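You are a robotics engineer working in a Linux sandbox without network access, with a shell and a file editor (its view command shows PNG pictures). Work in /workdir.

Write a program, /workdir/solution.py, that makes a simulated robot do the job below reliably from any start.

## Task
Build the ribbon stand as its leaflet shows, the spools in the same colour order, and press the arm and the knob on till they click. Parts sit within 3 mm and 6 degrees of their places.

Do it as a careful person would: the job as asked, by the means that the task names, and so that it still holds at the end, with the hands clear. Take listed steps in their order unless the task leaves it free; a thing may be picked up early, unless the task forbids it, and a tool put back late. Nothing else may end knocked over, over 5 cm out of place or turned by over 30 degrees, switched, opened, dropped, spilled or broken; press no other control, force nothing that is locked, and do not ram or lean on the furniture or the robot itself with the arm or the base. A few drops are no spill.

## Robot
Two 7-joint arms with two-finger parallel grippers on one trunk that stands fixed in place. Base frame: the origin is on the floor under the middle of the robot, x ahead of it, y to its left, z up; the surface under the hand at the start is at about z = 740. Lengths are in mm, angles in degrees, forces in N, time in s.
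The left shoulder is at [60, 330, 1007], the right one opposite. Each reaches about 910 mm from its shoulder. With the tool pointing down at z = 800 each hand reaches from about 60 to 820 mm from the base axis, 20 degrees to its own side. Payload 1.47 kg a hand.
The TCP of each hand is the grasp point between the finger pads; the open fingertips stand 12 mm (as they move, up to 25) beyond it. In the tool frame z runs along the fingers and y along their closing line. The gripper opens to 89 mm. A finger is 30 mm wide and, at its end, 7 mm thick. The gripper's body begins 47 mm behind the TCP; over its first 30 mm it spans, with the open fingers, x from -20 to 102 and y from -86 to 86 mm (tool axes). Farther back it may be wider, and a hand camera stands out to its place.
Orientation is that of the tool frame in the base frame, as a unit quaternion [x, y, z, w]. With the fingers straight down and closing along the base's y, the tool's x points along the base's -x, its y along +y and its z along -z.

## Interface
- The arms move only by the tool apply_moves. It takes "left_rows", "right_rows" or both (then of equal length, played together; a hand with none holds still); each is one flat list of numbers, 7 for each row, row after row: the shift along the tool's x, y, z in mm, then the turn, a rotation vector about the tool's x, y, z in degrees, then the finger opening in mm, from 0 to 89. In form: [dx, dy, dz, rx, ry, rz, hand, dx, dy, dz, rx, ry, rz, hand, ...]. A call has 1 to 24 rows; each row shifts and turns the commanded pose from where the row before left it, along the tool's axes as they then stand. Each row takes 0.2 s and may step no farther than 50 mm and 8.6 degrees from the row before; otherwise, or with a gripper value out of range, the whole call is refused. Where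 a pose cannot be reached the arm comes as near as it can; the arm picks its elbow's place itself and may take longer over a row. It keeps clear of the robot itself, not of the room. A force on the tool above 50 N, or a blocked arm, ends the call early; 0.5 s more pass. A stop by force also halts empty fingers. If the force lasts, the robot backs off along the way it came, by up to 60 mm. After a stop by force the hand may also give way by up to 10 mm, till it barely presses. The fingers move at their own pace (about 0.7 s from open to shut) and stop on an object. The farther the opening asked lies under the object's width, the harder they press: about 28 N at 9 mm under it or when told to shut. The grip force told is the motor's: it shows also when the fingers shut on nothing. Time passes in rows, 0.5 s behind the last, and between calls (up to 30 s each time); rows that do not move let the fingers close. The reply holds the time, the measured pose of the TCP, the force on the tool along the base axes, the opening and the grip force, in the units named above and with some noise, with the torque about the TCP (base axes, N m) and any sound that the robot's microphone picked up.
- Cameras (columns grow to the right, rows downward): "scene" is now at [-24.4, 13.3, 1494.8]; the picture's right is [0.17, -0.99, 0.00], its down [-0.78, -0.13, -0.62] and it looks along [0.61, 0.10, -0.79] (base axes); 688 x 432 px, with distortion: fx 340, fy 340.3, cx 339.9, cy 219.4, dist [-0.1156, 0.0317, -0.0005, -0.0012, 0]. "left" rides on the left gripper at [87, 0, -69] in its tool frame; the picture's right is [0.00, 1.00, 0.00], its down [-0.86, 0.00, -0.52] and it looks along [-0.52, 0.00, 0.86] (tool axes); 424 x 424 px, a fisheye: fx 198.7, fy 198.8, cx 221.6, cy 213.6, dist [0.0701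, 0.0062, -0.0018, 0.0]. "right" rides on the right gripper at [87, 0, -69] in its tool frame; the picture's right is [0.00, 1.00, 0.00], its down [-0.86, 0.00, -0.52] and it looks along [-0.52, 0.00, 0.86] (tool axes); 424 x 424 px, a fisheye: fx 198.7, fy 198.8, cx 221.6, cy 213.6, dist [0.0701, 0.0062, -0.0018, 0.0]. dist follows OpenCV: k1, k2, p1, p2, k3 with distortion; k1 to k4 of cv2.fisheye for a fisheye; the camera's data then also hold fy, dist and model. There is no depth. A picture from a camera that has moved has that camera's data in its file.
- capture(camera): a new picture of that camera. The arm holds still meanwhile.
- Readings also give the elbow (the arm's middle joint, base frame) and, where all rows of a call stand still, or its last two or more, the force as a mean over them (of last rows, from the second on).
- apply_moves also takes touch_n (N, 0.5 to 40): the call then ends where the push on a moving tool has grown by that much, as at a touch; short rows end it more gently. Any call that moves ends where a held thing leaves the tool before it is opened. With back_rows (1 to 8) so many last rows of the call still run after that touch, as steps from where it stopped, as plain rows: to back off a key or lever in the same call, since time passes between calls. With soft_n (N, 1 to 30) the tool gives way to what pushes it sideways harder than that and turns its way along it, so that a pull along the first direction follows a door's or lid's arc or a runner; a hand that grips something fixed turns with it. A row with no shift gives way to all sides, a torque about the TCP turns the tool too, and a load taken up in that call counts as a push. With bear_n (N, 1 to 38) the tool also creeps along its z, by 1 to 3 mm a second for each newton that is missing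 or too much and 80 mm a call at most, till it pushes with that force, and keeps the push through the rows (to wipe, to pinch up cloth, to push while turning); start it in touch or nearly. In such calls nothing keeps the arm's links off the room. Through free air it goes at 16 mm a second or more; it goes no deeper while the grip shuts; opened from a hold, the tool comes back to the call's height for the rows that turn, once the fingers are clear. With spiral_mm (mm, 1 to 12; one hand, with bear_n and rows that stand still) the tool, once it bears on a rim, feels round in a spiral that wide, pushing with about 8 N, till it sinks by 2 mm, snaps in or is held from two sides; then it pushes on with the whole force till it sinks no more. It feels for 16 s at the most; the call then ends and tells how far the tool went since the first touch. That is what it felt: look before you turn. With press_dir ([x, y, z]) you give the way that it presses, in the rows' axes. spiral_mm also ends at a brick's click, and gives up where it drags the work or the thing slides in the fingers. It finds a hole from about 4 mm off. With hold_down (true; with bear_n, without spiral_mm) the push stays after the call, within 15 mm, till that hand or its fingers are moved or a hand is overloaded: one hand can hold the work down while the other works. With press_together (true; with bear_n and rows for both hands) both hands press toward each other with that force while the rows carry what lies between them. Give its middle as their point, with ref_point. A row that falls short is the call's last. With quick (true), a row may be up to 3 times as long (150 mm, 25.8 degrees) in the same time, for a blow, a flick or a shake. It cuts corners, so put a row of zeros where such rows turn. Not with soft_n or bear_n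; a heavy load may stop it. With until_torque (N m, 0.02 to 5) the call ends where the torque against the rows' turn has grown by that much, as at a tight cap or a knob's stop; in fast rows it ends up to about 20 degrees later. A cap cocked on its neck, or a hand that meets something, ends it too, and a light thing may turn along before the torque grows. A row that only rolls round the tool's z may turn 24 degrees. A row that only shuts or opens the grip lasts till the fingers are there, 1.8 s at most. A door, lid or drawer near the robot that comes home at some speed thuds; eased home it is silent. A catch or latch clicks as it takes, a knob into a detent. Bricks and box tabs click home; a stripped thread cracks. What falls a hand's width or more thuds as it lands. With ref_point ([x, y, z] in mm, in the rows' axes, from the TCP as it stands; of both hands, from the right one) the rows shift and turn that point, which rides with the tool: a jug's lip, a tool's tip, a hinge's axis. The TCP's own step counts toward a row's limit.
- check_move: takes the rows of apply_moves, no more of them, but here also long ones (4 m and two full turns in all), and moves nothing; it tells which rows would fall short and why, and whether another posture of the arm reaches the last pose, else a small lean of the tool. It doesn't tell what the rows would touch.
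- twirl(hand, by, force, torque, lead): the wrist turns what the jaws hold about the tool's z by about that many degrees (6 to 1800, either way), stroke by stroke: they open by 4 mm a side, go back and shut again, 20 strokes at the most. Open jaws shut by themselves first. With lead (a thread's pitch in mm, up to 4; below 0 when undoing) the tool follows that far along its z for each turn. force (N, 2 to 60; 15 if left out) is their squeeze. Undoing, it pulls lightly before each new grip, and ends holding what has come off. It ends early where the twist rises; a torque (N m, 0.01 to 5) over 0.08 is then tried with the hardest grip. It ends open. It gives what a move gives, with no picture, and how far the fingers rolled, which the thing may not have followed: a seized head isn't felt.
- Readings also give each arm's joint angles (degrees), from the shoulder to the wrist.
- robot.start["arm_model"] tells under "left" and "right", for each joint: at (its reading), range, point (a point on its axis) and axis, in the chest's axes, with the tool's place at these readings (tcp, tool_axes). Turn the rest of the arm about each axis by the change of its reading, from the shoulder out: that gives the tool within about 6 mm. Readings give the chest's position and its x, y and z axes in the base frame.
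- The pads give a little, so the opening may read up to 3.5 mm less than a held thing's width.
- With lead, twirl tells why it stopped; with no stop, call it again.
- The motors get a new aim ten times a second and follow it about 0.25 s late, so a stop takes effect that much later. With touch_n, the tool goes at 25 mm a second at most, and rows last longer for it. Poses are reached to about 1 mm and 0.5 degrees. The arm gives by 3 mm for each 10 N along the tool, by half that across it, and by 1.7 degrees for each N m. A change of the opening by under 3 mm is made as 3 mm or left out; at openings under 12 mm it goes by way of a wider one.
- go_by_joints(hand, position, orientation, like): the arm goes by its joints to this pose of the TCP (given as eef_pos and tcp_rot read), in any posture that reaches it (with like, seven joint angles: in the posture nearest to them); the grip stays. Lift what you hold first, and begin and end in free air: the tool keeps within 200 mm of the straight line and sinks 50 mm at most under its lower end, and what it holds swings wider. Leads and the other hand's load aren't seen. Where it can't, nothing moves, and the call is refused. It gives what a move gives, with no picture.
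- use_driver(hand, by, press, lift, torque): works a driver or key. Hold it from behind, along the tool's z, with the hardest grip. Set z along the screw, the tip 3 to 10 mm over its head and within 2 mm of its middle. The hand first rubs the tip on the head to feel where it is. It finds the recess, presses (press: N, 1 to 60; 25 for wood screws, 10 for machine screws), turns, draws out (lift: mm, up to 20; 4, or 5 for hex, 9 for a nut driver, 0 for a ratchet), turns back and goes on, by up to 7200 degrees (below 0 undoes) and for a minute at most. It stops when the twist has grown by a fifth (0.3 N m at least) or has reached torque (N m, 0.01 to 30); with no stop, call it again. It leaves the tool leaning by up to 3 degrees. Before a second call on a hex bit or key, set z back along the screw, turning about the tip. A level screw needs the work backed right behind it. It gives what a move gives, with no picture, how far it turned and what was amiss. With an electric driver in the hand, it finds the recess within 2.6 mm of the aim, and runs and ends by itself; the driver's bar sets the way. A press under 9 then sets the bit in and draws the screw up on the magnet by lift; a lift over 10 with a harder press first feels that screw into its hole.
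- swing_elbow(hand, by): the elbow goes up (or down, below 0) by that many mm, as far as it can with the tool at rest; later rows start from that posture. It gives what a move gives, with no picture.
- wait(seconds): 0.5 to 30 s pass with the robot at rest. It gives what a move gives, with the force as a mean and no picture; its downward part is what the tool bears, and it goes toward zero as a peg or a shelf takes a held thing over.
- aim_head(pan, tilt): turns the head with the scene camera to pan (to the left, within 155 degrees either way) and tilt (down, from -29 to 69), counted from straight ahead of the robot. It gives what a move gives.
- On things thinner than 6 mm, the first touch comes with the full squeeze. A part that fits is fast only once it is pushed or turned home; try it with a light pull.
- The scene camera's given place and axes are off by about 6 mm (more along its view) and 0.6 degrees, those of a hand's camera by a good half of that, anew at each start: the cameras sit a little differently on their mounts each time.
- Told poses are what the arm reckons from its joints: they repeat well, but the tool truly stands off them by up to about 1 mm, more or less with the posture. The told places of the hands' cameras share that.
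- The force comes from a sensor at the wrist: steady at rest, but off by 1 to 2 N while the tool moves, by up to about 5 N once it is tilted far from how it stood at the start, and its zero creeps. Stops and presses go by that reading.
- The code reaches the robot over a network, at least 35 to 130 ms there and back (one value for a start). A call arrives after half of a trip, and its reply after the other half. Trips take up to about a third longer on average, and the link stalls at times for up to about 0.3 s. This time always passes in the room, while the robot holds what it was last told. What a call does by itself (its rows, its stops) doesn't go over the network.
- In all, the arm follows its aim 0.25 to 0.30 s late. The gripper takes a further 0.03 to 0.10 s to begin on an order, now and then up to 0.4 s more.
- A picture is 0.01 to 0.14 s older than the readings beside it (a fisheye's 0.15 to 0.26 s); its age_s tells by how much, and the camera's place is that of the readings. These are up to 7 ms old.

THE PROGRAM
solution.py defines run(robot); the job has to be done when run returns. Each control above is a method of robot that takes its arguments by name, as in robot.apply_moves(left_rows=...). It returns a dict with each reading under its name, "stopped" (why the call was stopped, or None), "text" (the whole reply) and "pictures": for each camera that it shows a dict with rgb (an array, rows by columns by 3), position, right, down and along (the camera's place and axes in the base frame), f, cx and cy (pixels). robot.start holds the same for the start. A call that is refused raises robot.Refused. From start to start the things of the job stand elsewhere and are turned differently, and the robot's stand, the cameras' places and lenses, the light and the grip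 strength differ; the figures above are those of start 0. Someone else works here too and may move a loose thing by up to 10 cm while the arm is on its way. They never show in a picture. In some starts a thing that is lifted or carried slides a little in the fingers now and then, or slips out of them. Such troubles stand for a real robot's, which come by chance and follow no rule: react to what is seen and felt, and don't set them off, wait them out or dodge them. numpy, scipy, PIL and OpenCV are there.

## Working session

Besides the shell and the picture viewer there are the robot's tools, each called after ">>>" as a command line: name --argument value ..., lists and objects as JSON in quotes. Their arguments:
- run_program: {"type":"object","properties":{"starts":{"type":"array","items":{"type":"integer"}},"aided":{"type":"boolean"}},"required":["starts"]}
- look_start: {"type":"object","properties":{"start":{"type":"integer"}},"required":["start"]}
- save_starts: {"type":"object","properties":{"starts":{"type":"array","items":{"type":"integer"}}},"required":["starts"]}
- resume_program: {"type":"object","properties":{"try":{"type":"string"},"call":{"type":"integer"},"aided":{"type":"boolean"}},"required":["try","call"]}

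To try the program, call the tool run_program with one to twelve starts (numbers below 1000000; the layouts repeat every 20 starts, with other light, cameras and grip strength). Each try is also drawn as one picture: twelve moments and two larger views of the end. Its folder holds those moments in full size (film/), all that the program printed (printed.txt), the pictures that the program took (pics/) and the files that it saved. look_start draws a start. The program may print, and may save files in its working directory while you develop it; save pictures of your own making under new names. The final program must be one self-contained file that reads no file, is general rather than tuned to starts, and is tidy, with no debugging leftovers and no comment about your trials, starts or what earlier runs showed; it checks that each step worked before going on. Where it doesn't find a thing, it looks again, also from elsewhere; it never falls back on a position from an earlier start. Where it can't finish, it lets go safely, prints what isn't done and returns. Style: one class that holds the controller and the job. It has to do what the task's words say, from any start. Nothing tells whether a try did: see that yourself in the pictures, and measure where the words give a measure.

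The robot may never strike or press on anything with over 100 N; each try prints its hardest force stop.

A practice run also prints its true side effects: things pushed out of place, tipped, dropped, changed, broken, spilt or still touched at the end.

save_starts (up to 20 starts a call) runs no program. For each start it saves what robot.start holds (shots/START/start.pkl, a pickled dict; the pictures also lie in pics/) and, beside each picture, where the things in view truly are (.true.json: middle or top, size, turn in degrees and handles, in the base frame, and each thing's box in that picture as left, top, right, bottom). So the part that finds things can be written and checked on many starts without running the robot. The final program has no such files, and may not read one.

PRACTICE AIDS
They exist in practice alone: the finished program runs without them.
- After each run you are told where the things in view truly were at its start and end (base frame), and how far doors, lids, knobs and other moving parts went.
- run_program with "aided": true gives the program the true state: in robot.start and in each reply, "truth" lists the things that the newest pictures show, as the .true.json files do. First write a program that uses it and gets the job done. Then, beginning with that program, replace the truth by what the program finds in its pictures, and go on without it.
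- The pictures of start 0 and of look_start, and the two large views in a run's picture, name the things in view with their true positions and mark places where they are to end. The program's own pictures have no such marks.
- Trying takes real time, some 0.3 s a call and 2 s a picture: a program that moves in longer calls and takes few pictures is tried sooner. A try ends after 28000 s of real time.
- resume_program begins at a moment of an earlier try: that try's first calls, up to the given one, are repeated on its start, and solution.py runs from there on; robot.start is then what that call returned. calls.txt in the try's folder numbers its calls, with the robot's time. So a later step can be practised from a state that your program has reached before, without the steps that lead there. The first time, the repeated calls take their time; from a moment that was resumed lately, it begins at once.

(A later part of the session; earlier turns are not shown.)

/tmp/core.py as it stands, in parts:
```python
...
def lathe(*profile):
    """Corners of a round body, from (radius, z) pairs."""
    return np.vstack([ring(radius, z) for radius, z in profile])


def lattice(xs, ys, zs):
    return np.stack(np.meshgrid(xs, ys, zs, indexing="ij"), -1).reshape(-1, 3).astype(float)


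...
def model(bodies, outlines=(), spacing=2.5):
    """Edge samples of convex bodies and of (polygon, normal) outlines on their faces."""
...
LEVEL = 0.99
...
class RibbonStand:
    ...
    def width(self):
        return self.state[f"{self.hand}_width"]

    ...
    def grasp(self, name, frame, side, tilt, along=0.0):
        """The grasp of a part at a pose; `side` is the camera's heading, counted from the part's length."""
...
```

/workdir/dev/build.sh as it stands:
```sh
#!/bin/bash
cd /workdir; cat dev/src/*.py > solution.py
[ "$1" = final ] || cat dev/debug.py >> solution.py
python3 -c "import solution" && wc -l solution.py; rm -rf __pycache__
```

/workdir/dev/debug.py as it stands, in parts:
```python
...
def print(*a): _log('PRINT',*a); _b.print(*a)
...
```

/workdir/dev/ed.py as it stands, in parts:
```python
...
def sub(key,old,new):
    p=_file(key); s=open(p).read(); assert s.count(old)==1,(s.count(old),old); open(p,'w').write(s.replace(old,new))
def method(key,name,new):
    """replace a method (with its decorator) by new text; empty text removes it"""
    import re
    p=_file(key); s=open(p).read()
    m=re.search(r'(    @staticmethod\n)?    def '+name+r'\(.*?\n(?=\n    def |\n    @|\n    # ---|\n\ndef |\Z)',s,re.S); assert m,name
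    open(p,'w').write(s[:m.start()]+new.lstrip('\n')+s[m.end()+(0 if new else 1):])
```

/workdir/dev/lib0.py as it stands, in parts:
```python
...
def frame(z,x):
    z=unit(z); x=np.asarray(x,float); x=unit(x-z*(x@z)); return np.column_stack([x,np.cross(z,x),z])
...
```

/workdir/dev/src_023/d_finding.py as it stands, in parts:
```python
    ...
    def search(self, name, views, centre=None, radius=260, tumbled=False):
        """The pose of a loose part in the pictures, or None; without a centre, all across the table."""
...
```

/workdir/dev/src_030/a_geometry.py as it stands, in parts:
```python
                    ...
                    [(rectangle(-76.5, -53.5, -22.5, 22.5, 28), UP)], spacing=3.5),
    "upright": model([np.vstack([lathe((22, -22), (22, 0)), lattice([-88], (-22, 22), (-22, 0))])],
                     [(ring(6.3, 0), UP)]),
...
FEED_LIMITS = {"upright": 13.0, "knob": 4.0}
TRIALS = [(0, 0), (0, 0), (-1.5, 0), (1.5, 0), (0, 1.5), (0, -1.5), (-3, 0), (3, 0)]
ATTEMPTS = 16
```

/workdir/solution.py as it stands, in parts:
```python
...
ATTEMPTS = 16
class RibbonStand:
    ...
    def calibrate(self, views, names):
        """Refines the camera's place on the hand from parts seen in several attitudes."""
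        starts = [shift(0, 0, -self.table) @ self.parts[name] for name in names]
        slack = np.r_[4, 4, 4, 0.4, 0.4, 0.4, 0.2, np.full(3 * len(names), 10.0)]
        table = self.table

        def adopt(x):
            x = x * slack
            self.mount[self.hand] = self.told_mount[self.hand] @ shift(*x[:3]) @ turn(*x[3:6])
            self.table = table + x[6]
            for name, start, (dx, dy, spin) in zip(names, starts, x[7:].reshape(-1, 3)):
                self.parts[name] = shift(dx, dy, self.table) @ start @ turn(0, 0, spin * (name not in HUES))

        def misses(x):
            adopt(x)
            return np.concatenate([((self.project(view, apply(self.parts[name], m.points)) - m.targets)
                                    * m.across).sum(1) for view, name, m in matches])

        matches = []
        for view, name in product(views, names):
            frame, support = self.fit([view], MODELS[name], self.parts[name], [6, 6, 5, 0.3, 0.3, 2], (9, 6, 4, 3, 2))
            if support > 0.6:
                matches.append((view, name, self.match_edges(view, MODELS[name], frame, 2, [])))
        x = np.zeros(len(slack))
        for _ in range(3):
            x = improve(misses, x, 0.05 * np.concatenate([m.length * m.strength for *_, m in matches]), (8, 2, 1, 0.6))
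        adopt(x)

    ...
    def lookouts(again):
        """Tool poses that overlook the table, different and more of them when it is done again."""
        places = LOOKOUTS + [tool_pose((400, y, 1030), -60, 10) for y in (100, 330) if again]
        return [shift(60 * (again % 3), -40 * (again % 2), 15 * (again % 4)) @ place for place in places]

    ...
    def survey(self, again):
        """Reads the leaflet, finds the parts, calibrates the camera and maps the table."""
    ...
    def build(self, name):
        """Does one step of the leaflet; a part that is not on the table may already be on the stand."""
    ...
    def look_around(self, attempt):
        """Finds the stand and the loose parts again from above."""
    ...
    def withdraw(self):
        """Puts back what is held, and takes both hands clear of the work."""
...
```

```bash
cd /workdir && cat dev/src/e_handling.py
```

```text
    # ------------------------------------------------------------------ picking and placing

    @staticmethod
    def squared(name, in_hand):
        """A part's pose in the tool frame once the shut fingers have centred and squared it."""
        centre = apply(in_hand, GRIP_POINTS[name]) * [1, 0, 1]
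        if name not in ("plinth", "upright"):
            in_hand = in_hand @ turn(0, 0, bearing(-in_hand[2, :2] if abs(in_hand[2, 2]) < LEVEL else in_hand[0, :2]))
        across = in_hand[:3, np.abs(in_hand[1, :3]).argmax()]
        rotation = turn(*np.degrees(np.cross(across * np.sign(across[1]), (0, 1, 0)))) @ pose(in_hand[:3, :3])
        return shift(*centre) @ rotation @ shift(*np.negative(GRIP_POINTS[name]))

    def grasp(self, name, frame, side, tilt, along=0.0):
        """The grasp of a part at a pose; `side` is the camera's heading, counted from the part's length."""
        if name == "plinth":
            heading, width = bearing(frame[:3, 0]), 18.5
        elif name == "upright":
            heading, width = bearing(frame[:3, 2 * (frame[2, 0] > 0.7)]), 22 if abs(frame[2, 1]) > 0.7 else 44
        else:
            heading, width = bearing(frame[:3, 2]) * (abs(frame[2, 2]) < LEVEL), {"arm": 12, "knob": 26}.get(name, 56)
        length = frame if name == "upright" else turn(0, 0, heading + side)
        point = apply(frame, GRIP_POINTS[name]) + along * length[:3, 0]
        bottom = apply(frame, np.vstack(MODELS[name].bodies))[:, 2].min()
        point[2] = max(point[2] - 13, 2.5 + (bottom if bottom > self.table + 15 else self.table))
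        corner = (-15 * np.sign(tilt), 0, fingertip(width))
        tool = tool_pose(point, heading + side, tilt, corner if abs(tilt) > 35 else (0, 0, corner[2] - 7))
        tool[2, 3] += point[2] - apply(tool, corner)[2]
        return Record(tool=tool, in_hand=self.squared(name, inv(tool) @ frame), width=width,
                      opening=round(width + (13 if name == "plinth" else 18)), choice=(side, tilt, along))

    def grasps(self, name, frame, choices, maps):
        """Those of the chosen grasps that the hand can take, the best first."""
        options = [self.grasp(name, frame, *choice) for choice in choices]
        if options:
            points = hand_skin(options[0].opening)
            costs = sum(self.cost([shift(0, 0, rise) @ option.tool for option in options], points, maps)
                        for rise in (0, HOVER))
            for option, cost in zip(options, costs):
                option.cost = cost
        return sorted((option for option in options if option.cost < 100), key=lambda option: option.cost)

    @staticmethod
    def fitting_choices(name, frame):
        """The grasps with which a part that lies so can go onto the stand."""
        if name == "arm":
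            return [(0, -20), (0, -5)] if abs(frame[2, 2]) < 0.1 else []
        if name == "upright" and frame[2, 0] > LEVEL:
            return [(180, 30, 40), (0, -25, 40)]
        if frame[2, 2] < LEVEL:
            return []
        if name == "upright":
            return [(0, -15, 30), (0, -22, 30), (180, 58, 36), (180, 45, 36)]
        return list(product(range(-180, 180, 10), [49]))

    @staticmethod
    def moving_choices(name, frame):
        """The grasps with which a part can be set down elsewhere, or another way up."""
        if name == "plinth":
            return list(product((-90, 90), (0, 15)))
        if name == "upright" or abs(frame[2, 2]) < LEVEL:
            return list(product((0, 180), (-20, -10, 0, 15, 30, 45), (0, 30) if name == "upright" else (0, 9, -9)))
        return list(product(range(-180, 180, 15), (-20, 0, 25, 60), (0, 9)))

    def pick(self, name, choose):
        """Picks a part up with the first grasp that `choose` gives, looking at the part again on the way."""
        for _ in range(6):
            grasp = next(iter(choose()), None)
            if grasp is None:
                break
            self.grip(grasp.opening)
            view = self.look(shift(0, 0, HOVER) @ grasp.tool)
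            if self.relocate(name, view) > 5:
                continue
            tool = self.grasp(name, self.parts[name], *grasp.choice).tool
            self.settle(shift(0, 0, 32) @ tool)
            if self.slide(shift(0, 0, 1) @ tool, touch_n=5.0):
                self.settle(tool)
                frame, support = self.fit([self.look()], MODELS[name], self.parts[name], (2, 2, 0.3, 0.1, 0.1, 1))
                if support > 0.3 and norm(self.middle(name, frame) - self.middle(name)) < 4:
                    self.grip(0.0)
                    self.pause()
                    if -4 < self.width() - grasp.width < 2:
                        self.take(name, frame)
                        return grasp
                    self.grip(grasp.opening)
            self.slide(shift(0, 0, HOVER) @ tool)
        raise RuntimeError(f"the {name} could not be picked up")

    def take(self, name, frame):
        """Records a part as held and lifts it; one that lies under the stand's arm is drawn out first."""
        self.held, self.holder, self.held_width, self.picked_at = name, self.hand, self.width(), self.tool()
        self.in_hand = self.squared(name, inv(self.tool()) @ frame)
        self.in_hand = self.fit([self.look()], MODELS[name], self.in_hand, (1, 0.4, 1, 0.3, 0.3, 0.3),
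                                (3, 2, 2), apply(self.in_hand, GRIP_POINTS[name]), in_hand=True)[0]
        if "arm" in self.done and self.gap(apply(frame, MODELS[name].skin) + 50 * UP, self.obstacles()) < 1:
            out = self.parts["plinth"][:3, 0]
            self.advance(UP * 5)
            self.advance(out * np.clip((self.seat("knob") - frame)[:3, 3] @ out + 50, 0, 130), touch_n=8.0)
        self.advance(UP * 14, step=7.0)

    def relocate(self, name, view):
        """Finds a part again in a close picture; gives how far it is from where it was."""
        before, middle = self.parts[name], self.middle(name)
        frame, support = self.fit([view], MODELS[name], before, ON_TABLE, blockers=self.blockers([name]))
        if support < 0.55 or self.likeness(name, [view], frame) < 0.6:
            lying = shift(*-middle[:2], -self.table) @ before
            frame = self.best_fit(name, [view], [frame, *self.guesses(name, [view], [lying], middle, 130)])
        self.note(name, frame)
        return norm(apply(frame, GRIP_POINTS[name]) - apply(before, GRIP_POINTS[name])) + between(
            *(f[:3, 0 if name in ("plinth", "upright") else 2] for f in (frame, before)))

    def measure_held(self, views):
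        """Measures how the held part sits in the fingers now, in case it has slid."""
        def fit(change, slack, reaches):
            return self.fit(views, MODELS[self.held], shift(*pivot) @ change @ shift(*-pivot) @ self.in_hand,
                            (slack, 0.4, slack, 0.3, slack, 0.3), reaches, pivot, in_hand=True)

        pivot = UP * (fingertip(self.width()) - 10)
        same, support = fit(np.eye(4), 0.7, (3, 2, 2))
        slid, better = max((fit(shift(*way) @ turn(0, spin, 0), 5, (9, 6, 4, 3, 2, 2))
                            for way in [(0, 0, 0), *ring(9, 0, 6)[:, [0, 2, 1]]]
                            for spin in ((-10, 0, 10) if self.held in ("upright", "arm") else [0])),
                           key=lambda result: result[1])
        self.in_hand = slid if better > support + 0.06 else same

    def let_go(self, retreat):
        name, self.held = self.held, None
        self.note(name, self.tool() @ self.in_hand)
        self.grip(min(89.0, self.held_width + 13))
        self.advance(retreat)

    def set_down(self, tool, frame):
        """Carries the held part till the table bears it, at about this tool pose, and leaves it at that pose."""
        name = self.held
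        self.travel(shift(0, 0, 14) @ tool)
        self.approach(shift(0, 0, 0.3) @ tool, 7.0)
        self.let_go(UP * 45)
        self.note(name, frame)

    def spots(self, name, frames, maps):
        """Those of the poses at which a part would lie free on the bare table, each with its gap."""
        frames, points = np.array(frames), apply_each(frames, MODELS[name].skin)
        points[..., 2] = self.table + 1
        on_table = self.bare[self.cell_of(points)].all(1)
        gaps = self.gap(points[on_table], maps + 99 * (maps > 0))
        return frames[on_table][gaps >= 6], gaps[gaps >= 6]

    def moves(self, name, targets):
        """Grasps that can bring a part to one of the (cost, pose) targets, each with its goal, the best first."""
        if not targets:
            return []
        maps, (costs, frames) = self.obstacles(name, "rest" * (name == "arm")), map(np.array, zip(*targets))
        options = self.grasps(name, self.parts[name], self.moving_choices(name, self.parts[name]), maps)
        for grasp in options:
            tools, points = frames @ inv(grasp.in_hand), hand_skin(grasp.opening)
            drops = np.clip(self.table + 2 - apply_each(tools, points)[..., 2].min(1), 0, 12)
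            tools[:, 2, 3] += drops
            totals = costs + self.cost(tools, points, maps) + drops / 6 + 100 * (np.abs(tools[:, 2, 1]) > 0.1)
            grasp.cost += totals.min() + 0.3 * bool(grasp.choice[2])
            grasp.goal = tools[totals.argmin()], frames[totals.argmin()]
        return sorted((option for option in options if option.cost < 100), key=lambda option: option.cost)

    def move_part(self, name, targets):
        """Moves a part to one of the (cost, pose) targets; with the right hand where the left cannot."""
        if self.moves(name, targets):
            self.set_down(*self.pick(name, lambda: self.moves(name, targets)).goal)
            return
        self.go_home()
        with self.using("right"):
            if not self.moves(name, targets):
                raise RuntimeError(f"there is no way to move the {name}")
            self.grip(89.0)
            self.calibrate(self.close_views(self.middle("plinth")), ["plinth"])
            self.set_down(*self.pick(name, lambda: self.moves(name, targets)).goal)
            self.go_home()
```

```bash
cd /workdir && cat dev/src/f_job.py
```

```text
    # ------------------------------------------------------------------ the stand

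    def seat(self, name, plinth=None):
        """Where a part belongs: on the stand as last measured, or on a plinth at a given pose."""
        if name == "upright":
            return (self.parts["plinth"] if plinth is None else plinth) @ UPRIGHT_ON_PLINTH
        base = self.parts["upright" if name == "arm" else "arm"] if plinth is None else plinth @ UPRIGHT_ON_PLINTH
        if name in HUES:
            return base @ shift(0, 0, FIRST_SPOOL + SPOOL_PITCH * self.order.index(name))
        return base @ shift(0, 0, SHOULDER * (name == "knob"))

    def stroke(self, name):
        """How far a part goes from first meeting the stand to its seat."""
        if name in HUES:
            return TIP - FIRST_SPOOL - SPOOL_PITCH * self.order.index(name)
        return {"upright": SOCKET, "arm": TENON, "knob": TIP - SHOULDER}[name]

    def fitting_axes(self, name, plinth=None):
        """Two directions across a part's way onto the stand, and the way back from its seat, as columns."""
        return self.seat(name, plinth)[:3, :3][:, ::-1 if name == "upright" else 1]

    def short_of_seat(self, name, frame=None):
        """How far a part at a pose, or in the hand, still has to go."""
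        frame = self.tool() @ self.in_hand if frame is None else frame
        return (frame - self.seat(name))[:3, 3] @ self.fitting_axes(name)[:, 2]

    def fitting_tool(self, name, in_hand, short, aside=(0, 0), plinth=None):
        """The tool pose that holds a part so far short of its seat, and so far off its line."""
        return shift(*(self.fitting_axes(name, plinth) @ [*aside, short])) @ self.seat(name, plinth) @ inv(in_hand)

    @staticmethod
    def brace_tool(plinth):
        """The right hand's pose with its fingertips against the upright's back, behind the hole."""
        back = apply(plinth @ UPRIGHT_ON_PLINTH @ LEANING, (2, 0, -21.5))
        return tool_pose(back, bearing(plinth[:3, 0]), 60, (15, 0, fingertip(BRACE_OPENING)))

    def brace(self):
        """Sets the right hand's fingertips behind the upright; tells whether the hand had to move."""
        goal, axis = self.brace_tool(self.parts["plinth"]), self.parts["plinth"][:3, 0]
        miss = apart(self.aim["right"], goal)[0]
        if self.braced and miss < 2.5:
            return False
        with self.using("right"):
            if not self.braced or miss > 20:
                self.unbrace()
                self.grip(BRACE_OPENING)
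                self.braced = True
                self.travel(shift(*(-30 * axis)) @ goal)
                self.settle(shift(*(-9 * axis)) @ goal)
            self.slide(goal, step=2.0)
        return True

    def unbrace(self):
        if self.braced:
            with self.using("right"):
                self.advance(-30 * self.tool()[:3, 2])
                self.go_home()
            self.braced = False

    def assembly(self, names):
        """One model of these parts as they now stand, in the frame of the first."""
        return joined(*[(MODELS[name], inv(self.parts[names[0]]) @ self.parts[name]) for name in names])

    def carry(self, names, frame):
        """Records that the first of these parts is at a pose and that the others went with it."""
        change = frame @ inv(self.parts[names[0]])
        self.parts.update({name: change @ self.parts[name] for name in names})

    def blockers(self, names):
        return [(MODELS[name].solids, self.parts[name]) for name in self.done if name not in names]

    def measure_stand(self, views, hidden=()):
        """Measures the plinth's place, and how what is built on it leans in the socket's play."""
        frame, _ = self.fit(views, self.assembly(self.done), self.parts["plinth"], ON_TABLE, (12, 8, 5, 3),
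                            blockers=hidden)
        self.carry(self.done, shift(*frame[:2, 3], self.table) @ turn(0, 0, bearing(frame[:3, 0])))
        frame, support = self.fit(views, MODELS["plinth"], self.parts["plinth"], (3, 3, 0.15, 0.01, 0.01, 2),
                                  (5, 3, 2, 2), blockers=[*hidden, *self.blockers(["plinth"])])
        if support < 0.4:
            raise RuntimeError("the stand is not where it was")
        self.carry(self.done, frame)
        if "upright" in self.done:
            top, seat = self.done[1:], self.seat("upright") @ LEANING
            frame, _ = self.fit(views, self.assembly(top), seat, (0.4, 0.4, 0.3, 0.4, 0.4, 0.5), (6, 4, 3, 2, 2),
                                apply(seat, (-78, 0, -11)), blockers=[*hidden, *self.blockers(top)])
            self.carry(top, frame)

    # ------------------------------------------------------------------ the job

    def site_costs(self, plinths):
        """How easily both hands can build on a plinth at each of these poses."""
        maps, plinths = self.obstacles("plinth", "upright"), np.asarray(plinths)
        spool = self.grasp("red", shift(0, 0, self.table), 0, 49)
        arm = self.grasp("arm", shift(0, 0, self.table) @ ARM_ON_REST, 0, -20)
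        upright = self.grasp("upright", shift(0, 0, self.table + 22), 0, -15, 30)
        moments = [(self.order[0], spool, 0), (self.order[0], spool, 140), ("arm", arm, 0), ("upright", upright, 0)]
        fitting = sum(self.cost(plinths @ self.fitting_tool(name, grasp.in_hand, short, plinth=np.eye(4)),
                                hand_skin(grasp.opening), maps) for name, grasp, short in moments)
        with self.using("right"):
            return fitting + self.cost(plinths @ shift(-30, 0, 0) @ self.brace_tool(np.eye(4)),
                                       hand_skin(BRACE_OPENING), maps)

    def sites(self):
        """The best places for the plinth with the arm pointing to the left hand, each with its cost."""
        here = self.parts["plinth"]
        frames = [shift(*(here[:3, 3] + offset)) @ heading for heading in (turn(0, 0, a) for a in range(60, 125, 10))
                  for offset in lattice(range(-150, 61, 10), range(-120, 121, 15), [0])]
        frames, gaps = self.spots("plinth", frames, self.obstacles("plinth"))
        if not len(frames):
            return []
        costs = self.site_costs(frames) + 20 / gaps + norm(frames[:, :3, 3] - here[:3, 3], axis=1) / 400
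        return [(costs[k], frames[k]) for k in np.argsort(costs)[:80]]

    def place_plinth(self):
        """Leaves the plinth where both hands can work on it, or moves it to such a place."""
        for _ in range(3):
            sites = self.sites()
            if self.site_costs([self.parts["plinth"]])[0] < min([99, *(cost + 0.5 for cost, _ in sites)]):
                return
            self.move_part("plinth", sites)
            self.relocate("plinth", self.look(self.vantage(self.middle("plinth"), 0, 25, 220)))
        raise RuntimeError("the plinth does not stand where it can be built on")

    def fitting_grasps(self, name, frame, maps):
        """The grasps of a part at a pose that also serve to fit it; first those that are easy and need little turning."""
        options = self.grasps(name, frame, self.fitting_choices(name, frame), maps)
        for option in options:
            tool = self.fitting_tool(name, option.in_hand, 0)
            option.spin = abs(wrap(tool_angles(tool)[0] - tool_angles(option.tool)[0]))
            if name == "upright":
                option.cost += self.cost([tool], hand_skin(option.opening), maps)[0]
            if name == "arm":
                option.cost += option.choice[1] > -20
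        return sorted((option for option in options if option.cost < EASY),
                      key=lambda option: option.cost + option.spin / 100)

    def better_places(self, name):
        """Poses from which a part can be fitted, or at least be turned further, each with its cost."""
        middle, maps, found = self.middle(name), self.obstacles(name), []
        for lying in LYING[name][name == "arm":2]:
            offsets = lattice(range(-240, 241, 30), range(-240, 241, 30), [self.table]) + middle * [1, 1, 0]
            turned = [turn(0, 0, spin) @ lying for spin in range(0, 360, 20)]
            frames, gaps = self.spots(name, [shift(*offset) @ frame for offset in offsets for frame in turned], maps)
            costs = norm(frames[:, :3] @ [*MODELS[name].middle, 1] - middle, axis=1) / 150 + 15 / gaps
            for k in np.argsort(costs)[:1250:5]:
                ease = ([option.cost for option in self.fitting_grasps(name, frames[k], maps)]
                        or [20 + option.cost for option in self.grasps(name, frames[k], [(0, -20)], maps)])
                found += [(costs[k] + cost, frames[k]) for cost in ease[:1]]
        flips = [shift(0, 0, 20) @ turn(0, 180, 0)] * (name in HUES)
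        return found + [(cost, frame @ flip) for flip in flips for cost, frame in found]

    def make_room(self, name):
        """Moves away a loose neighbour that alone keeps the fingers off a part."""
        def free(*ignore):
            frame = self.parts[name]
            return self.grasps(name, frame, self.moving_choices(name, frame), self.obstacles(name, "rest", *ignore))

        loose = [other for other in PARTS[::-1] if other in self.parts and other != name
                 and (other not in self.done or self.done == [other])]
        other = None if free() else next(filter(free, loose), None)
        if other:
            self.move_part(other, self.sites() if other == "plinth" else self.better_places(other))

    def fetch(self, name):
        """Picks a part up for fitting; one that lies badly for that is first set down anew."""
        def choose():
            return self.fitting_grasps(name, self.parts[name], self.obstacles(name, "rest" * (name == "arm")))

        if not choose():
            self.unbrace()
            self.make_room(name)
        for _ in range(4):
            if choose():
                break
            self.move_part(name, self.better_places(name))
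            if name == "knob":
                self.find_hole(name)
        self.pick(name, choose)
        self.advance(UP * 20, step=12.0)

    def line_up(self, name, aside, again):
        """Measures the stand and the held part; tells whether the part came untouched to just before the stand."""
        short = self.stroke(name)
        for _ in range(3):
            if name == "upright":
                above = self.fitting_tool(name, self.in_hand, short + 28)
                socket = apply(self.seat(name), (-68, 0, -11))
                places = [self.vantage(socket, tool_angles(above)[0], 45, 190), above]
            else:
                places = [self.fitting_tool(name, self.in_hand, short + 34, (rise, 0))
                          for rise in ((90, 48) if again else [48])]
            views = [self.look(place) for place in places]
            self.measure_held(views[-1:])
            self.measure_stand(views)
            if name == "upright" or not self.brace():
                break
        self.settle(self.fitting_tool(name, self.in_hand, short + 22, aside))
        if not self.approach(self.fitting_tool(name, self.in_hand, short + 7, aside), 5.0):
            return False
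        self.settle(self.fitting_tool(name, self.in_hand, short + 4, aside))
        return True

    def feed(self, name, aside, goal):
        """Pushes the held part on in short steps, giving way sideways; tells whether it came to the goal."""
        self.pause()
        at_rest, limit = self.force(), FEED_LIMITS.get(name, BLOCKED)
        for short in np.arange(self.short_of_seat(name) - 2, goal - 16, -min(2.0, limit / 4)):
            self.slide(self.fitting_tool(name, self.in_hand, short, aside), step=1.5)
            push = (self.force() - at_rest) @ self.fitting_axes(name)
            aside += 0.25 * (push[:2] - np.clip(push[:2], -0.7, 0.7))
            if push[2] > limit and self.short_of_seat(name) > goal - 2:
                break
            if self.short_of_seat(name) < goal:
                return True
        return False

    def engagements(self, name, depth):
        """Tries the held part on the measured line and beside it; yields each line on which it goes in by a depth."""
        for trial, aside in enumerate(np.array(TRIALS, float)):
            if self.line_up(name, aside, trial > 0) and self.feed(name, aside, self.stroke(name) - depth):
                yield aside
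            self.slide(self.fitting_tool(name, self.in_hand, self.stroke(name) + 24, aside), step=5.0)
        raise RuntimeError(f"the {name} does not go on")

    def ease(self, *hands):
        """Takes the push off: the aims go back to where the hands stand."""
        self.play({hand: [blend(self.aim[hand], self.tool(hand), share) for share in np.linspace(0.125, 1, 8)]
                   for hand in hands})

    def press(self, limit):
        """Both hands close in along the arm until it clicks, the grip slips or the push reaches a limit."""
        axis = self.parts["upright"][:3, 2]
        self.ease("left")
        at_rest, brace = self.force(), self.aim["right"]
        push, loaded_at = 0.0, self.tool()
        for _ in range(round(limit / 2) + 12):
            if self.clicked or push > limit or apart(loaded_at, self.tool())[0] > limit / 3:
                break
            self.play({hand: [shift(*(axis * way)) @ self.aim[hand]]
                       for hand, way in (("left", -2.2), ("right", 1.8 * (push > 3)))})
            push = (self.force() - at_rest) @ axis
            if push < BLOCKED:
                loaded_at = self.tool()
        self.ease("left", "right")
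        with self.using("right"):
            self.slide(brace, step=2.0)

    def fit_upright(self, name):
        self.feed(name, next(self.engagements(name, 5)), 1.5)
        self.let_go(UP * 50)

    def slide_spool(self, name, aside):
        """Slides the held spool along the arm to its seat and leaves it; tells whether it got there."""
        arrived = self.approach(self.fitting_tool(name, self.in_hand, self.allowance, aside), 7.0)
        if arrived or self.short_of_seat(name) < 6:
            self.let_go(self.seat(name)[:3, 2] * (self.stroke(name) + 24))
        return not self.held

    def fit_spool(self, name):
        next(aside for aside in self.engagements(name, TIP - SHOULDER + 8) if self.slide_spool(name, aside))

    def adjust_spool(self, name):
        """Measures where a spool sits on the arm, and takes hold of it again where it is off its seat."""
        for attempt in range(3):
            short = self.inspect(name)
            if abs(short) < 4:
                self.allowance -= 0.7 * short
            if abs(short) < 1.6 + 0.4 * attempt:
                return
            grasp = self.grasp(name, shift(0, 0, self.table), 0, 49)
            self.grip(grasp.opening)
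            self.travel(self.fitting_tool(name, grasp.in_hand, self.stroke(name) + 30, (-SPOOL_SAG, 0)))
            if self.slide(self.fitting_tool(name, grasp.in_hand, short + 2, (-SPOOL_SAG, 0)), touch_n=5.0):
                self.grip(0.0)
                self.advance(-short * self.seat(name)[:3, 2], touch_n=7.0)
                self.grip(grasp.opening)
            self.slide(self.fitting_tool(name, grasp.in_hand, self.stroke(name) + 30))
        raise RuntimeError(f"the {name} spool does not sit in its place")

    def fit_clicking(self, name):
        """Puts the arm or the knob on and presses it as hard as the grip safely allows."""
        self.clicked = False
        next(self.engagements(name, self.stroke(name) - 5))
        self.press(GRIP_PUSH)
        self.let_go(UP * 40 if name == "arm" else self.seat(name)[:3, 2] * 45)

    def push_home(self, name, short):
        """Presses on the arm's collar or on the knob's dome with the sides of the fingertips."""
        self.brace()
        axis = self.seat(name)[:3, 2]
        face = apply(self.seat(name), UP * ((COLLAR if name == "arm" else KNOB) + max(short, 3) + 4))
        tool = tool_pose(face, bearing(axis), 0, (-15, 0, fingertip(0) - 12))
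        self.grip(30.0)
        self.travel(shift(*(10 * axis + 40 * UP)) @ tool)
        if self.slide(tool, touch_n=5.0):
            self.settle(tool)
            self.grip(0.0)
            self.press(FIRM_PUSH)
            self.grip(30.0)
        self.slide(shift(*(10 * axis + 40 * UP)) @ tool)
        if not self.clicked:
            raise RuntimeError(f"the {name} did not click")

    def inspect(self, name):
        """Looks whether a part is on the stand; gives how far it is short of its seat."""
        def hanging(short):
            return self.fitting_tool(name, np.eye(4), short, (-SPOOL_SAG * (name in HUES), 0))

        heading, middle = bearing(self.parts["plinth"][:3, 0]), self.middle(name, hanging(0))
        side, tilt = (0, -15) if name == "knob" else (-70, 5)
        self.parts.setdefault(name, hanging(0))
        views = [self.look(self.vantage(middle, heading + side, tilt, 170))]
        del self.parts[name]
        self.measure_stand(views, [(MODELS[name].solids, hanging(0))])
        frame, support = max(
            (self.fit(views, MODELS[name], hanging(short), (2, 2, 0.5, 1, 1, 1), blockers=self.blockers([name]))
             for short in np.arange(0, self.stroke(name) - 9, 8) if self.likeness(name, views, hanging(short)) > 0.4),
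            key=lambda result: result[1], default=(None, 0))
        if support < 0.35:
            raise RuntimeError(f"the {name} is not on the stand")
        short = self.short_of_seat(name, frame)
        self.parts[name] = hanging(short if name in HUES else 0)
        return short

    def build(self, name):
        """Does one step of the leaflet; a part that is not on the table may already be on the stand."""
        if name == "plinth":
            self.place_plinth()
        else:
            if name in self.parts:
                self.fetch(name)
                {"upright": self.fit_upright, "arm": self.fit_clicking, "knob": self.fit_clicking}.get(
                    name, self.fit_spool)(name)
            if name in HUES:
                self.adjust_spool(name)
            else:
                short = self.inspect(name)
                if name != "upright" and not self.clicked:
                    self.push_home(name, short)
                    self.inspect(name)
        self.clicked = False
        self.done.append(name)

    def look_around(self, attempt):
        """Finds the stand and the loose parts again from above."""
        if self.done == ["plinth"]:
            self.done = []
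        if abs(self.joints()[2]) > 100:
            self.unfold()
        views = [self.look(place) for place in self.lookouts(attempt - 1)]
        loose, current = [name for name in PARTS if name not in self.done], self.steps[len(self.done)]
        before = {name: self.parts.pop(name) for name in loose if name in self.parts}
        if self.done:
            guesses = self.guesses("plinth", views, LYING["plinth"], self.middle("plinth"), 150)
            self.carry(self.done, self.best_fit("plinth", views, [self.parts["plinth"], *guesses], least=-1))
        for name, guess in before.items():
            frame = self.best_fit(name, views, [guess], least=0.55)
            if frame is not None and name != current:
                self.note(name, frame)
        for name in loose:
            if name not in self.parts:
                self.recover(name, views)
                if name in ("upright", "knob") and name in self.parts:
                    self.find_hole(name)
        if "plinth" not in self.parts:
            raise RuntimeError("the plinth is not in sight")
        if self.done[3:] and current in self.parts:
            del self.parts[self.done.pop()]

    def withdraw(self):
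        """Puts back what is held, and takes both hands clear of the work."""
        self.take_in(self.robot.wait(seconds=0.5), SIDES)
        self.unbrace()
        if self.held:
            with self.using(self.holder):
                self.advance(UP * 25, touch_n=8.0)
                self.set_down(self.picked_at, self.parts[self.held])
        for hand in ("right", "left"):
            with self.using(hand):
                self.go_home()
                self.grip(89.0)

    def run(self):
        for attempt in range(ATTEMPTS):
            try:
                if attempt:
                    self.withdraw()
                if self.steps:
                    self.look_around(attempt)
                else:
                    self.survey(attempt)
                    self.steps = ["plinth", "upright", "arm", *self.order, "knob"]
                for name in self.steps[len(self.done):]:
                    self.build(name)
                break
            except (RuntimeError, self.robot.Refused) as trouble:
                print(f"Trouble: {trouble}.")
        for _ in range(3):
            try:
                self.withdraw()
                break
            except (RuntimeError, self.robot.Refused) as trouble:
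                print(f"Trouble: {trouble}.")
        left = self.steps[len(self.done):] if self.steps else ["everything"]
        print(f"Not done: {', '.join(left)}." if left else "The ribbon stand is built.")


def run(robot):
    RibbonStand(robot).run()
```

```bash
cd /workdir/dev && cat ed.py && cat t14.py | head -50 && cat debug.py | head -80
```

```text
import glob
def _file(key): return glob.glob(f'/workdir/dev/src/{key}_*.py')[0] if len(key)==1 else key
def sub(key,old,new):
    p=_file(key); s=open(p).read(); assert s.count(old)==1,(s.count(old),old); open(p,'w').write(s.replace(old,new))
def method(key,name,new):
    """replace a method (with its decorator) by new text; empty text removes it"""
    import re
    p=_file(key); s=open(p).read()
    m=re.search(r'(    @staticmethod\n)?    def '+name+r'\(.*?\n(?=\n    def |\n    @|\n    # ---|\n\ndef |\Z)',s,re.S); assert m,name
    open(p,'w').write(s[:m.start()]+new.lstrip('\n')+s[m.end()+(0 if new else 1):])
# survey regression on run 023 pictures
exec(open('/workdir/dev/off.py').read())
from replay import recording
TN={'plinth':'stand plinth','upright':'stand upright','arm':'stand arm','knob':'stand knob'}
def views_of(v,run,st):
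    d,s0,calls=recording(run,st); caps=[(i+1,r) for i,(n,k,r) in enumerate(calls) if n=='capture']; files=pics(os.path.basename(d[:-1]))[-len(caps):]
    def get(k):
        v.state=calls[caps[k][0]-2][2]; w=v.make_view(dict(caps[k][1]['pictures']['left'],rgb=cv2.imread(files[k])[...,::-1])); w.truth=caps[k][1].get('truth'); w.n=caps[k][0]; return w
    return get,[n for n,_ in caps]
def fresh(run,st):
    return RibbonStand(Record(start=recording(run,st)[1]))
def err(v,name,views):
    return min(norm(v.middle(name)-t['centre']) for w in views for t in w.truth if TN.get(name,'spool') in t['name'])
if __name__=='__main__':
  for run,st in [(23,s) for s in (0,1,4,5,6,7,8,11)]+[(22,2),(16,12)]:
    v=fresh(run,st); get,_=views_of(v,run,st); W=[get(k) for k in range(6)]; it=iter(W)
    v.look=lambda p=None:next(it); v.travel=lambda g:None; t=time.time(); v.survey(0)
    print(st,[round(float(err(v,n,W)),1) for n in PARTS],round(time.time()-t))
    pickle.dump({k:getattr(v,k) for k in ('table','surroundings','bare','leaflet','parts','order','mount','told_mount')},open(f'dev/surv/{st}.pkl','wb'))


# ---- development wrapper (not part of the final program)
import pickle as _pickle, traceback as _tb, time as _time, sys as _sys
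def _slim(r):
    r={k:v for k,v in r.items() if k!='text' or r.get('stopped') or 'time_s' not in r}
    r['pictures']={c:{k:v for k,v in p.items() if k!='rgb'} for c,p in r.get('pictures',{}).items()}
    return r
class _Rec:
    def __init__(s, robot):
        s.robot=robot; s.start=robot.start; s.Refused=robot.Refused; s.calls=[]; s.n=0; s.truth=None
    def __getattr__(s, name):
        def f(**kw):
            s.n+=1
            try: r=getattr(s.robot,name)(**kw)
            except s.Refused as e:
                _log('REFUSED',name,str(e)[:200]); s.calls.append((name,kw,str(e))); raise
            s.calls.append((name,kw,_slim(r)))
            if name=='capture': s.truth=r.get('truth')
            if r.get('stopped') or r.get('heard'): _log('  !',name,str(r.get('stopped'))[:130],r.get('heard'),r.get('left_eef_pos'),r.get('left_width'))
            if name=='check_move' and 'fall short' in r['text'] and any('fall short' in k for k in r): _log('  check:',r['text'][:160].replace('\n',' '))
            return r
        return f
_LOG=[]; _R=[None]; _FITS=[]
def _f(x):
    if isinstance(x,np.ndarray) and x.shape==(4,4): return f'{x[:3,3].round(1).tolist()}/{np.round(tool_angles(x)).tolist()}'
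    if isinstance(x,np.ndarray): return str(x.round(2).tolist())
    if isinstance(x,(float,np.floating)): return f'{x:.2f}'
    if callable(x) or isinstance(x,Record) or isinstance(x,list) and x and isinstance(x[0],(Record,tuple)): return '.'
    return str(x)
def _log(*a): _LOG.append(f'{_R[0].n:4d} '+' '.join(map(_f,a)))
import builtins as _b
def print(*a): _log('PRINT',*a); _b.print(*a)
def _wrap(name,before=None,after=None):
    if not hasattr(RibbonStand,name): return
    orig=getattr(RibbonStand,name)
    def g(self,*a,**k):
        c=before(self,*a,**k) if before else None
        r=orig(self,*a,**k)
        if after: after(self,r,c,*a,**k)
        return r
    setattr(RibbonStand,name,g)
_TN={'plinth':'stand plinth','upright':'stand upright','arm':'stand arm','knob':'stand knob','rest':'dowel rest'}
def _err(self,name,frame):
    c=[(norm(self.middle(name,frame)-t['centre']),i) for i,t in enumerate(_R[0].truth or []) if _TN.get(name,'spool') in t['name']]
    if not c: return ''
    t=_R[0].truth[min(c)[1]]
    return f"{name} err{(self.middle(name,frame)-t['centre']).round(1).tolist()}t{t['tilt']}"
for _n in ('build','push_home','withdraw','press','move_part','unbrace','go_home','set_down','recover','roll_over','survey','look_around'):
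    _wrap(_n,lambda self,*a,_n=_n,**k:_log('==' if _n=='build' else ' ',_n,*a,'t',self.state['time_s']))
_wrap('travel',lambda self,goal:_time.process_time(),lambda self,r,c,goal:_log('    travel',self.hand[0],goal,np.round(self.joints()).astype(int),_time.process_time()-c))
_wrap('make_view',None,lambda self,r,c,*a:vars(r).update(n=_R[0].n,k=sum(c[0]=='capture' for c in _R[0].calls)-1,w=self.width()))
def _fit(self,r,c,views,shape,guess,slack,reaches=None,pivot=None,in_hand=False,blockers=()):
    who=_sys._getframe(2).f_code.co_name
    if who not in('best_fit','calibrate'): _FITS.append((who,None,None,r))
_wrap('fit',None,_fit)
_wrap('calibrate',None,lambda self,r,c,*a:_log('  mount',(inv(self.told_mount[self.hand])@self.mount[self.hand])[:3,3],turn_of(inv(self.told_mount[self.hand])@self.mount[self.hand]),self.table,self.order,*[_err(self,n,f) for n,f in self.parts.items()]))
_wrap('relocate',None,lambda self,r,c,name,view:_log('  relocate',name,'moved',r,'sup',_FITS[-1][3][1],_err(self,name,self.parts[name])))
_wrap('pick',None,lambda self,r,c,name,ch:_log('  picked',name,r.choice,r.cost,'w',self.width(),'sup',_FITS[-2][3][1],_FITS[-1][3][1],self.in_hand[:3,3],_err(self,name,self.tool()@self.in_hand)))
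_wrap('measure_held',lambda self,*a:self.in_hand,lambda self,r,c,*a:_log('  held',(inv(c)@self.in_hand)[:3,3],turn_of(inv(c)@self.in_hand),'sup',max(f[3][1] for f in _FITS[-7:]),'w',self.width(),_err(self,self.held,self.tool()@self.in_hand)))
_wrap('measure_stand',lambda self,*a,**k:dict(self.parts),lambda self,r,c,*a,**k:_log('  stand sup',_FITS[-1][3][1],'moved',self.middle(self.done[-1])-self.middle(self.done[-1],c[self.done[-1]]),'lean',-np.degrees(np.arcsin(self.parts[self.done[-1]][2,2])),*[_err(self,n,self.parts[n]) for n in dict.fromkeys(self.done[:3]+self.done[-1:])]))
_wrap('brace',None,lambda self,r,c:r and _log('  braced',self.tool('right'),self.state['right_ft_force']))
_wrap('feed',None,lambda self,r,c,name,aside,*a:_log('  feed',r,aside,self.short_of_seat(name),self.force()))
_wrap('take_in',None,lambda self,r,c,reply,*a:reply.get('heard') and _log('  force',self.force(),self.state['right_ft_force']))
_wrap('inspect',lambda self,name:len(_FITS),lambda self,r,c,name:_log('  inspect',name,'short',r,'sup',np.array([f[3][1] for f in _FITS[c:] if f[0]=='<genexpr>'][:4]),'allow',self.allowance,_err(self,name,self.parts[name])))
_wrap('find_hole',None,lambda self,r,c,n:_log('  hole',_FITS[-1][3][1],self.parts[n][:3,2],_err(self,n,self.parts[n])))
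_wrap('recover',lambda *a:_time.process_time(),lambda self,r,c,name,v:_log('  recovered',*((self.middle(name),self.parts[name][2,:3],_err(self,name,self.parts[name])) if name in self.parts else ['nothing']),'cpu',_time.process_time()-c))
import copy as _copy
_SNAPS=[]
def _pack(a):
    if isinstance(a,Record) and hasattr(a,'rgb'): return dict(view=a.k,w=a.w,hand=a.hand,held=a.held,in_hand=a.in_hand)
    return [_pack(x) for x in a] if isinstance(a,list) else a
def _snap(n):
    def f(self,*a):
        _SNAPS.append(dict(what=n,n=_R[0].n,args=_pack(list(a)),truth=_R[0].truth,vars={x:_copy.copy(y) if x not in('surroundings','bare') else y for x,y in vars(self).items() if x not in('robot','cells','state') and not callable(y)})); return _SNAPS[-1]
    return f
for _n in ('measure_stand','measure_held','relocate','calibrate','recover','map_table','read_leaflet','build','withdraw','look_around'):
    _wrap(_n,_snap(_n),lambda self,r,c,*a:c.update(result=r,after=dict(self.parts),in_hand=self.in_hand,mount=dict(self.mount)))
_wrap('look_around',None,lambda self,r,c,*a:_log('  found',*[_err(self,n,f) or n for n,f in self.parts.items()]))
def run(robot):
```

```bash
cd /workdir && cat dev/t26.py && (time python3 dev/t14.py) 2>&1 | cut -c1-200 | head -20
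```

```text
from off import *
def up(c,w=22):
    return model([np.vstack([lathe((w,-22+c),(w,-c)),lattice([-88],(-w,w),(-22+c,-c))])],[(ring(6.3,0),UP)])
Ms=[up(0),up(1),up(0,21.7)]; E=[]; ims=[]
for run,st in [(27,s) for s in (9,10,13,14,15,16,17,18,19)]+[(30,s) for s in (0,6,22,23,24,25,31,32)]:
    v=mk(st%20); s=[x for x in SN(run,st,['measure_held']) if x['vars']['held']=='upright'][0]; out=[]
    for M in Ms:
        use(v,s); h=v.in_hand; w=s['views'][-1]
        t=[t for t in s['truth'] if 'upright' in t['name']][0]['centre']; e=lambda T:((v.middle('upright',w.tool@T)-t)@v.fitting_axes('upright'))
        b,sb=v.fit([w],M,s['in_hand'],(5,.4,5,.3,5,.3),(4,3,2,2),UP*15,in_hand=True); out.append([*e(b),sb])
    E.append([[*e(s['in_hand']),0]]+out)
    if run==30 and st in(0,22,25): ims.append(overlay(v,w,[(Ms[0],w.tool@s['in_hand'])],k=4,crop=420))
E=np.array(E); print(E.mean(0).round(2),E.std(0).round(2)); cv2.imwrite('v/a.png',np.hstack(ims)[...,::-1])
0 [0.8, 0.7, 1.0, 0.4, 0.5, 0.8, 0.6, 0.9, 0.5] 18
1 [0.8, 0.4, 0.9, 0.4, 1.2, 0.5, 0.8, 0.1, 0.7] 18
4 [0.5, 0.4, 0.6, 1.1, 0.7, 0.8, 0.2, 0.9, 0.6] 19
5 [0.4, 0.5, 0.4, 0.5, 1.0, 0.9, 0.9, 0.6, 0.7] 18
6 [1.1, 1.0, 0.6, 0.5, 0.8, 0.8, 0.7, 0.9, 1.4] 18
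7 [1.4, 1.7, 0.7, 1.3, 0.9, 0.9, 1.0, 1.6, 1.3] 19
8 [1.6, 0.7, 0.8, 1.0, 1.3, 1.4, 1.0, 2.0, 1.6] 19
11 [1.1, 0.9, 0.3, 0.6, 0.4, 0.4, 0.9, 1.7, 1.0] 18
2 [0.8, 0.8, 0.3, 0.3, 0.3, 0.8, 0.9, 1.8, 0.3] 18
12 [0.9, 0.5, 0.4, 0.8, 1.5, 1.1, 0.4, 1.9, 1.1] 18

real	3m5.578s
user	4m20.991s
sys	0m3.467s
```

```bash
cd /workdir/dev && python3 - <<'E'
from ed import *
sub('a','''    "upright": model([np.vstack([lathe((22, -22), (22, 0)), lattice([-88], (-22, 22), (-22, 0))])],''',
'''    "upright": model([np.vstack([lathe((21.8, -22), (21.8, 0)), lattice([-88], (-21.8, 21.8), (-22, 0))])],''')
sub('a','''TRIALS = [(0, 0), (0, 0), (-1.5, 0), (1.5, 0), (0, 1.5), (0, -1.5), (-3, 0), (3, 0)]''',
'''TRIALS = [(0, 0), (-1.5, 0), (0, 0), (1.5, 0), (0, 1.5), (0, -1.5), (-3, 0), (3, 0)]''')
sub('e','''                    if -4 < self.width() - grasp.width < 2:
''','''                    leaning = np.abs(frame[2, :3]).max() < LEVEL
                    if -4 < self.width() - grasp.width < (8 if leaning else 2):
''')
E
cd /workdir; grep -h "feed False\|feed True" runs/027_*/log.txt runs/030_*/log.txt | wc -l; for d in runs/027_* runs/030_*; do python3 - $d <<'E'
import sys,re
cur=None; out={}
for l in open(sys.argv[1]+'/log.txt'):
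    m=re.search(r'== build (\w+)',l)
    if m: cur=m.group(1)
    m=re.search(r'feed (True|False) (\[.*?\])',l)
    if m: out.setdefault(cur,[]).append(m.group(1)[0]+m.group(2).replace(' ',''))
print(sys.argv[1][5:],{k:v for k,v in out.items() if any(x[0]=='F' for x in v)})
E
done | cut -c1-420
```

```text
255
027_start10 {}
027_start13 {}
027_start14 {'knob': ['T[1.2,0.0]', 'T[0.0,0.0]', 'F[0.79,-0.06]', 'F[1.35,-0.47]', 'F[-0.8,-0.36]', 'F[2.14,-0.14]', 'F[0.46,1.23]', 'F[0.41,-1.67]', 'F[-2.32,-0.28]', 'F[3.63,-0.81]', 'F[0.85,-0.22]', 'F[0.73,-0.34]', 'F[-0.75,-0.21]', 'F[2.18,-0.04]', 'F[0.85,1.26]', 'F[0.74,-1.78]', 'F[-1.96,-0.69]', 'F[3.7,-0.38]', 'F[0.34,-0.21]', 'F[0.69,-0.26]', 'F[-0.55,-0.14]', 'F[1.86,-0.1]', 'F[0.97,1.4]', 'F[0.93,-1.8]',
027_start15 {}
027_start16 {}
027_start17 {}
027_start18 {}
027_start19 {}
027_start9 {}
030_start0 {'upright': ['F[0.29,-0.68]', 'F[0.59,-1.22]', 'T[-1.5,0.0]', 'T[-1.5,0.0]']}
030_start22 {'upright': ['F[0.13,-1.2]', 'F[0.58,-1.54]', 'T[-1.55,0.0]', 'T[-1.46,0.0]']}
030_start23 {}
030_start24 {}
030_start25 {}
030_start27 {}
030_start31 {}
030_start32 {}
030_start6 {}
```

```bash
cd /workdir && sed -i 's/Ms=\[up(0),up(1),up(0,21.7)\]/Ms=[up(0),up(0,21.8),up(0,21.7)]/' dev/t26.py && (PYTHONPATH=dev python3 dev/t26.py & python3 dev/t14.py; wait) 2>&1 | cut -c1-200 | head -30; nproc
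```

```text
Traceback (most recent call last):
  File "/workdir/dev/t26.py", line 1, in <module>
    from off import *
  File "/workdir/dev/off.py", line 2, in <module>
    import util
  File "/workdir/dev/util.py", line 1, in <module>
    import numpy as np, cv2, pickle, json
ModuleNotFoundError: No module named 'cv2'
0 [0.8, 0.8, 1.0, 0.4, 0.5, 0.8, 0.6, 0.9, 0.5] 17
1 [0.8, 0.5, 0.9, 0.4, 1.2, 0.5, 0.8, 0.2, 0.7] 17
4 [0.5, 0.5, 0.6, 1.1, 0.7, 0.8, 0.2, 0.9, 0.6] 19
5 [0.4, 0.5, 0.4, 0.5, 1.0, 0.9, 0.9, 0.6, 0.8] 17
6 [1.1, 1.0, 0.6, 0.5, 0.8, 0.8, 0.7, 0.9, 1.4] 18
7 [1.4, 1.8, 0.7, 1.3, 1.0, 0.9, 1.1, 1.6, 1.3] 18
8 [1.6, 0.8, 0.8, 1.0, 1.3, 1.4, 1.0, 2.0, 1.6] 19
11 [1.1, 1.0, 0.3, 0.6, 0.4, 0.4, 0.9, 1.7, 1.0] 18
2 [0.8, 0.8, 0.3, 0.3, 0.3, 0.9, 0.9, 1.8, 0.3] 17
12 [1.0, 0.6, 0.4, 0.8, 1.6, 1.1, 0.4, 1.9, 1.1] 17
2
```

```bash
cd /workdir && python3 dev/t26.py 2>&1 | cut -c1-200 | head -30
```

```text
[[-0.26 -0.11 -1.51  0.  ]
 [-0.42 -0.13 -1.84  0.8 ]
 [-0.08 -0.14 -1.23  0.79]
 [ 0.1  -0.14 -0.92  0.78]] [[0.73 0.53 0.77 0.  ]
 [0.65 0.53 0.83 0.03]
 [0.58 0.53 0.7  0.03]
 [0.56 0.53 0.65 0.03]]
```

```bash
cd /workdir/dev && python3 - <<'E'
from ed import *
sub('a','''lathe((21.8, -22), (21.8, 0)), lattice([-88], (-21.8, 21.8), (-22, 0))''','''lathe((21.7, -22), (21.7, 0)), lattice([-88], (-21.7, 21.7), (-22, 0))''')
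sub('d','''        x = np.zeros(len(slack))
        for _ in range(3):
''','''        if not matches:
            raise RuntimeError(f"the {self.hand} camera cannot be calibrated")
        x = np.zeros(len(slack))
        for _ in range(3):
''')
method('f','run','''
    def work(self, again):
        """Looks at the table and does the steps that are left."""
        if again:
            self.withdraw()
        if self.steps:
            self.look_around(again)
        else:
            self.survey(again)
            self.steps = ["plinth", "upright", "arm", *self.order, "knob"]
        for name in self.steps[len(self.done):]:
            self.build(name)

    def attempt(self, step, *arguments):
        """Does a step; tells whether it went through."""
        try:
            step(*arguments)
        except (RuntimeError, LookupError, ValueError, self.robot.Refused) as trouble:
            print(f"Trouble: {trouble}.")
            return False
        return True

    def run(self):
        for again in range(ATTEMPTS):
            if self.attempt(self.work, again):
                break
        if not any(self.attempt(self.withdraw) for _ in range(3)):
            print("The hands are not back at rest.")
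        left = self.steps[len(self.done):] if self.steps else ["everything"]
        print(f"Not done: {', '.join(left)}." if left else "The ribbon stand is built.")
''')
sub('f','''    def look_around(self, attempt):''','''    def look_around(self, again):''')
sub('f','''self.lookouts(attempt - 1)''','''self.lookouts(again - 1)''')
sub('f','''"""The grasps of a part at a pose that also serve to fit it; first those that are easy and need little turning."""''','''"""The grasps of a part at a pose that also serve to fit it; first the easy ones that need little turning."""''')
E
cd /workdir; bash dev/build.sh final; awk 'length>120{print FILENAME": "FNR}' solution.py; python3 -m pyflakes solution.py 2>&1 | head; python3 - <<'E'
import re,ast
s=open('/workdir/solution.py').read(); t=ast.parse(s)
names=[n.name for n in ast.walk(t) if isinstance(n,ast.FunctionDef)]+[x.id for n in t.body if isinstance(n,ast.Assign) for x in ast.walk(n.targets[0]) if isinstance(x,ast.Name)]
print([n for n in names if len(re.findall(r'\b'+n+r'\b',s))<2])
E
tail -12 dev/debug.py; bash dev/build.sh
```

```text
1561 solution.py
python3.13: No module named pyflakes
['__init__']
    return f
for _n in ('measure_stand','measure_held','relocate','calibrate','recover','map_table','read_leaflet','build','withdraw','look_around'):
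    _wrap(_n,_snap(_n),lambda self,r,c,*a:c.update(result=r,after=dict(self.parts),in_hand=self.in_hand,mount=dict(self.mount)))
_wrap('look_around',None,lambda self,r,c,*a:_log('  found',*[_err(self,n,f) or n for n,f in self.parts.items()]))
def run(robot):
    r=_R[0]=_Rec(robot); job=_R.append(RibbonStand(r)) or _R[-1]
    try: job.run()
    except Exception as e: _log(_tb.format_exc()[-700:]); print('CRASH',repr(e))
    finally:
        if not globals().get('_REPLAY'):
            open('log.txt','w').write('\n'.join(_LOG)+'\n'); _pickle.dump((_slim(robot.start),r.calls),open('rec.pkl','wb')); _pickle.dump(_SNAPS,open('snaps.pkl','wb'))
        print('done',job.done,'calls',r.n,'cpu',round(_time.process_time()))
1648 solution.py
```

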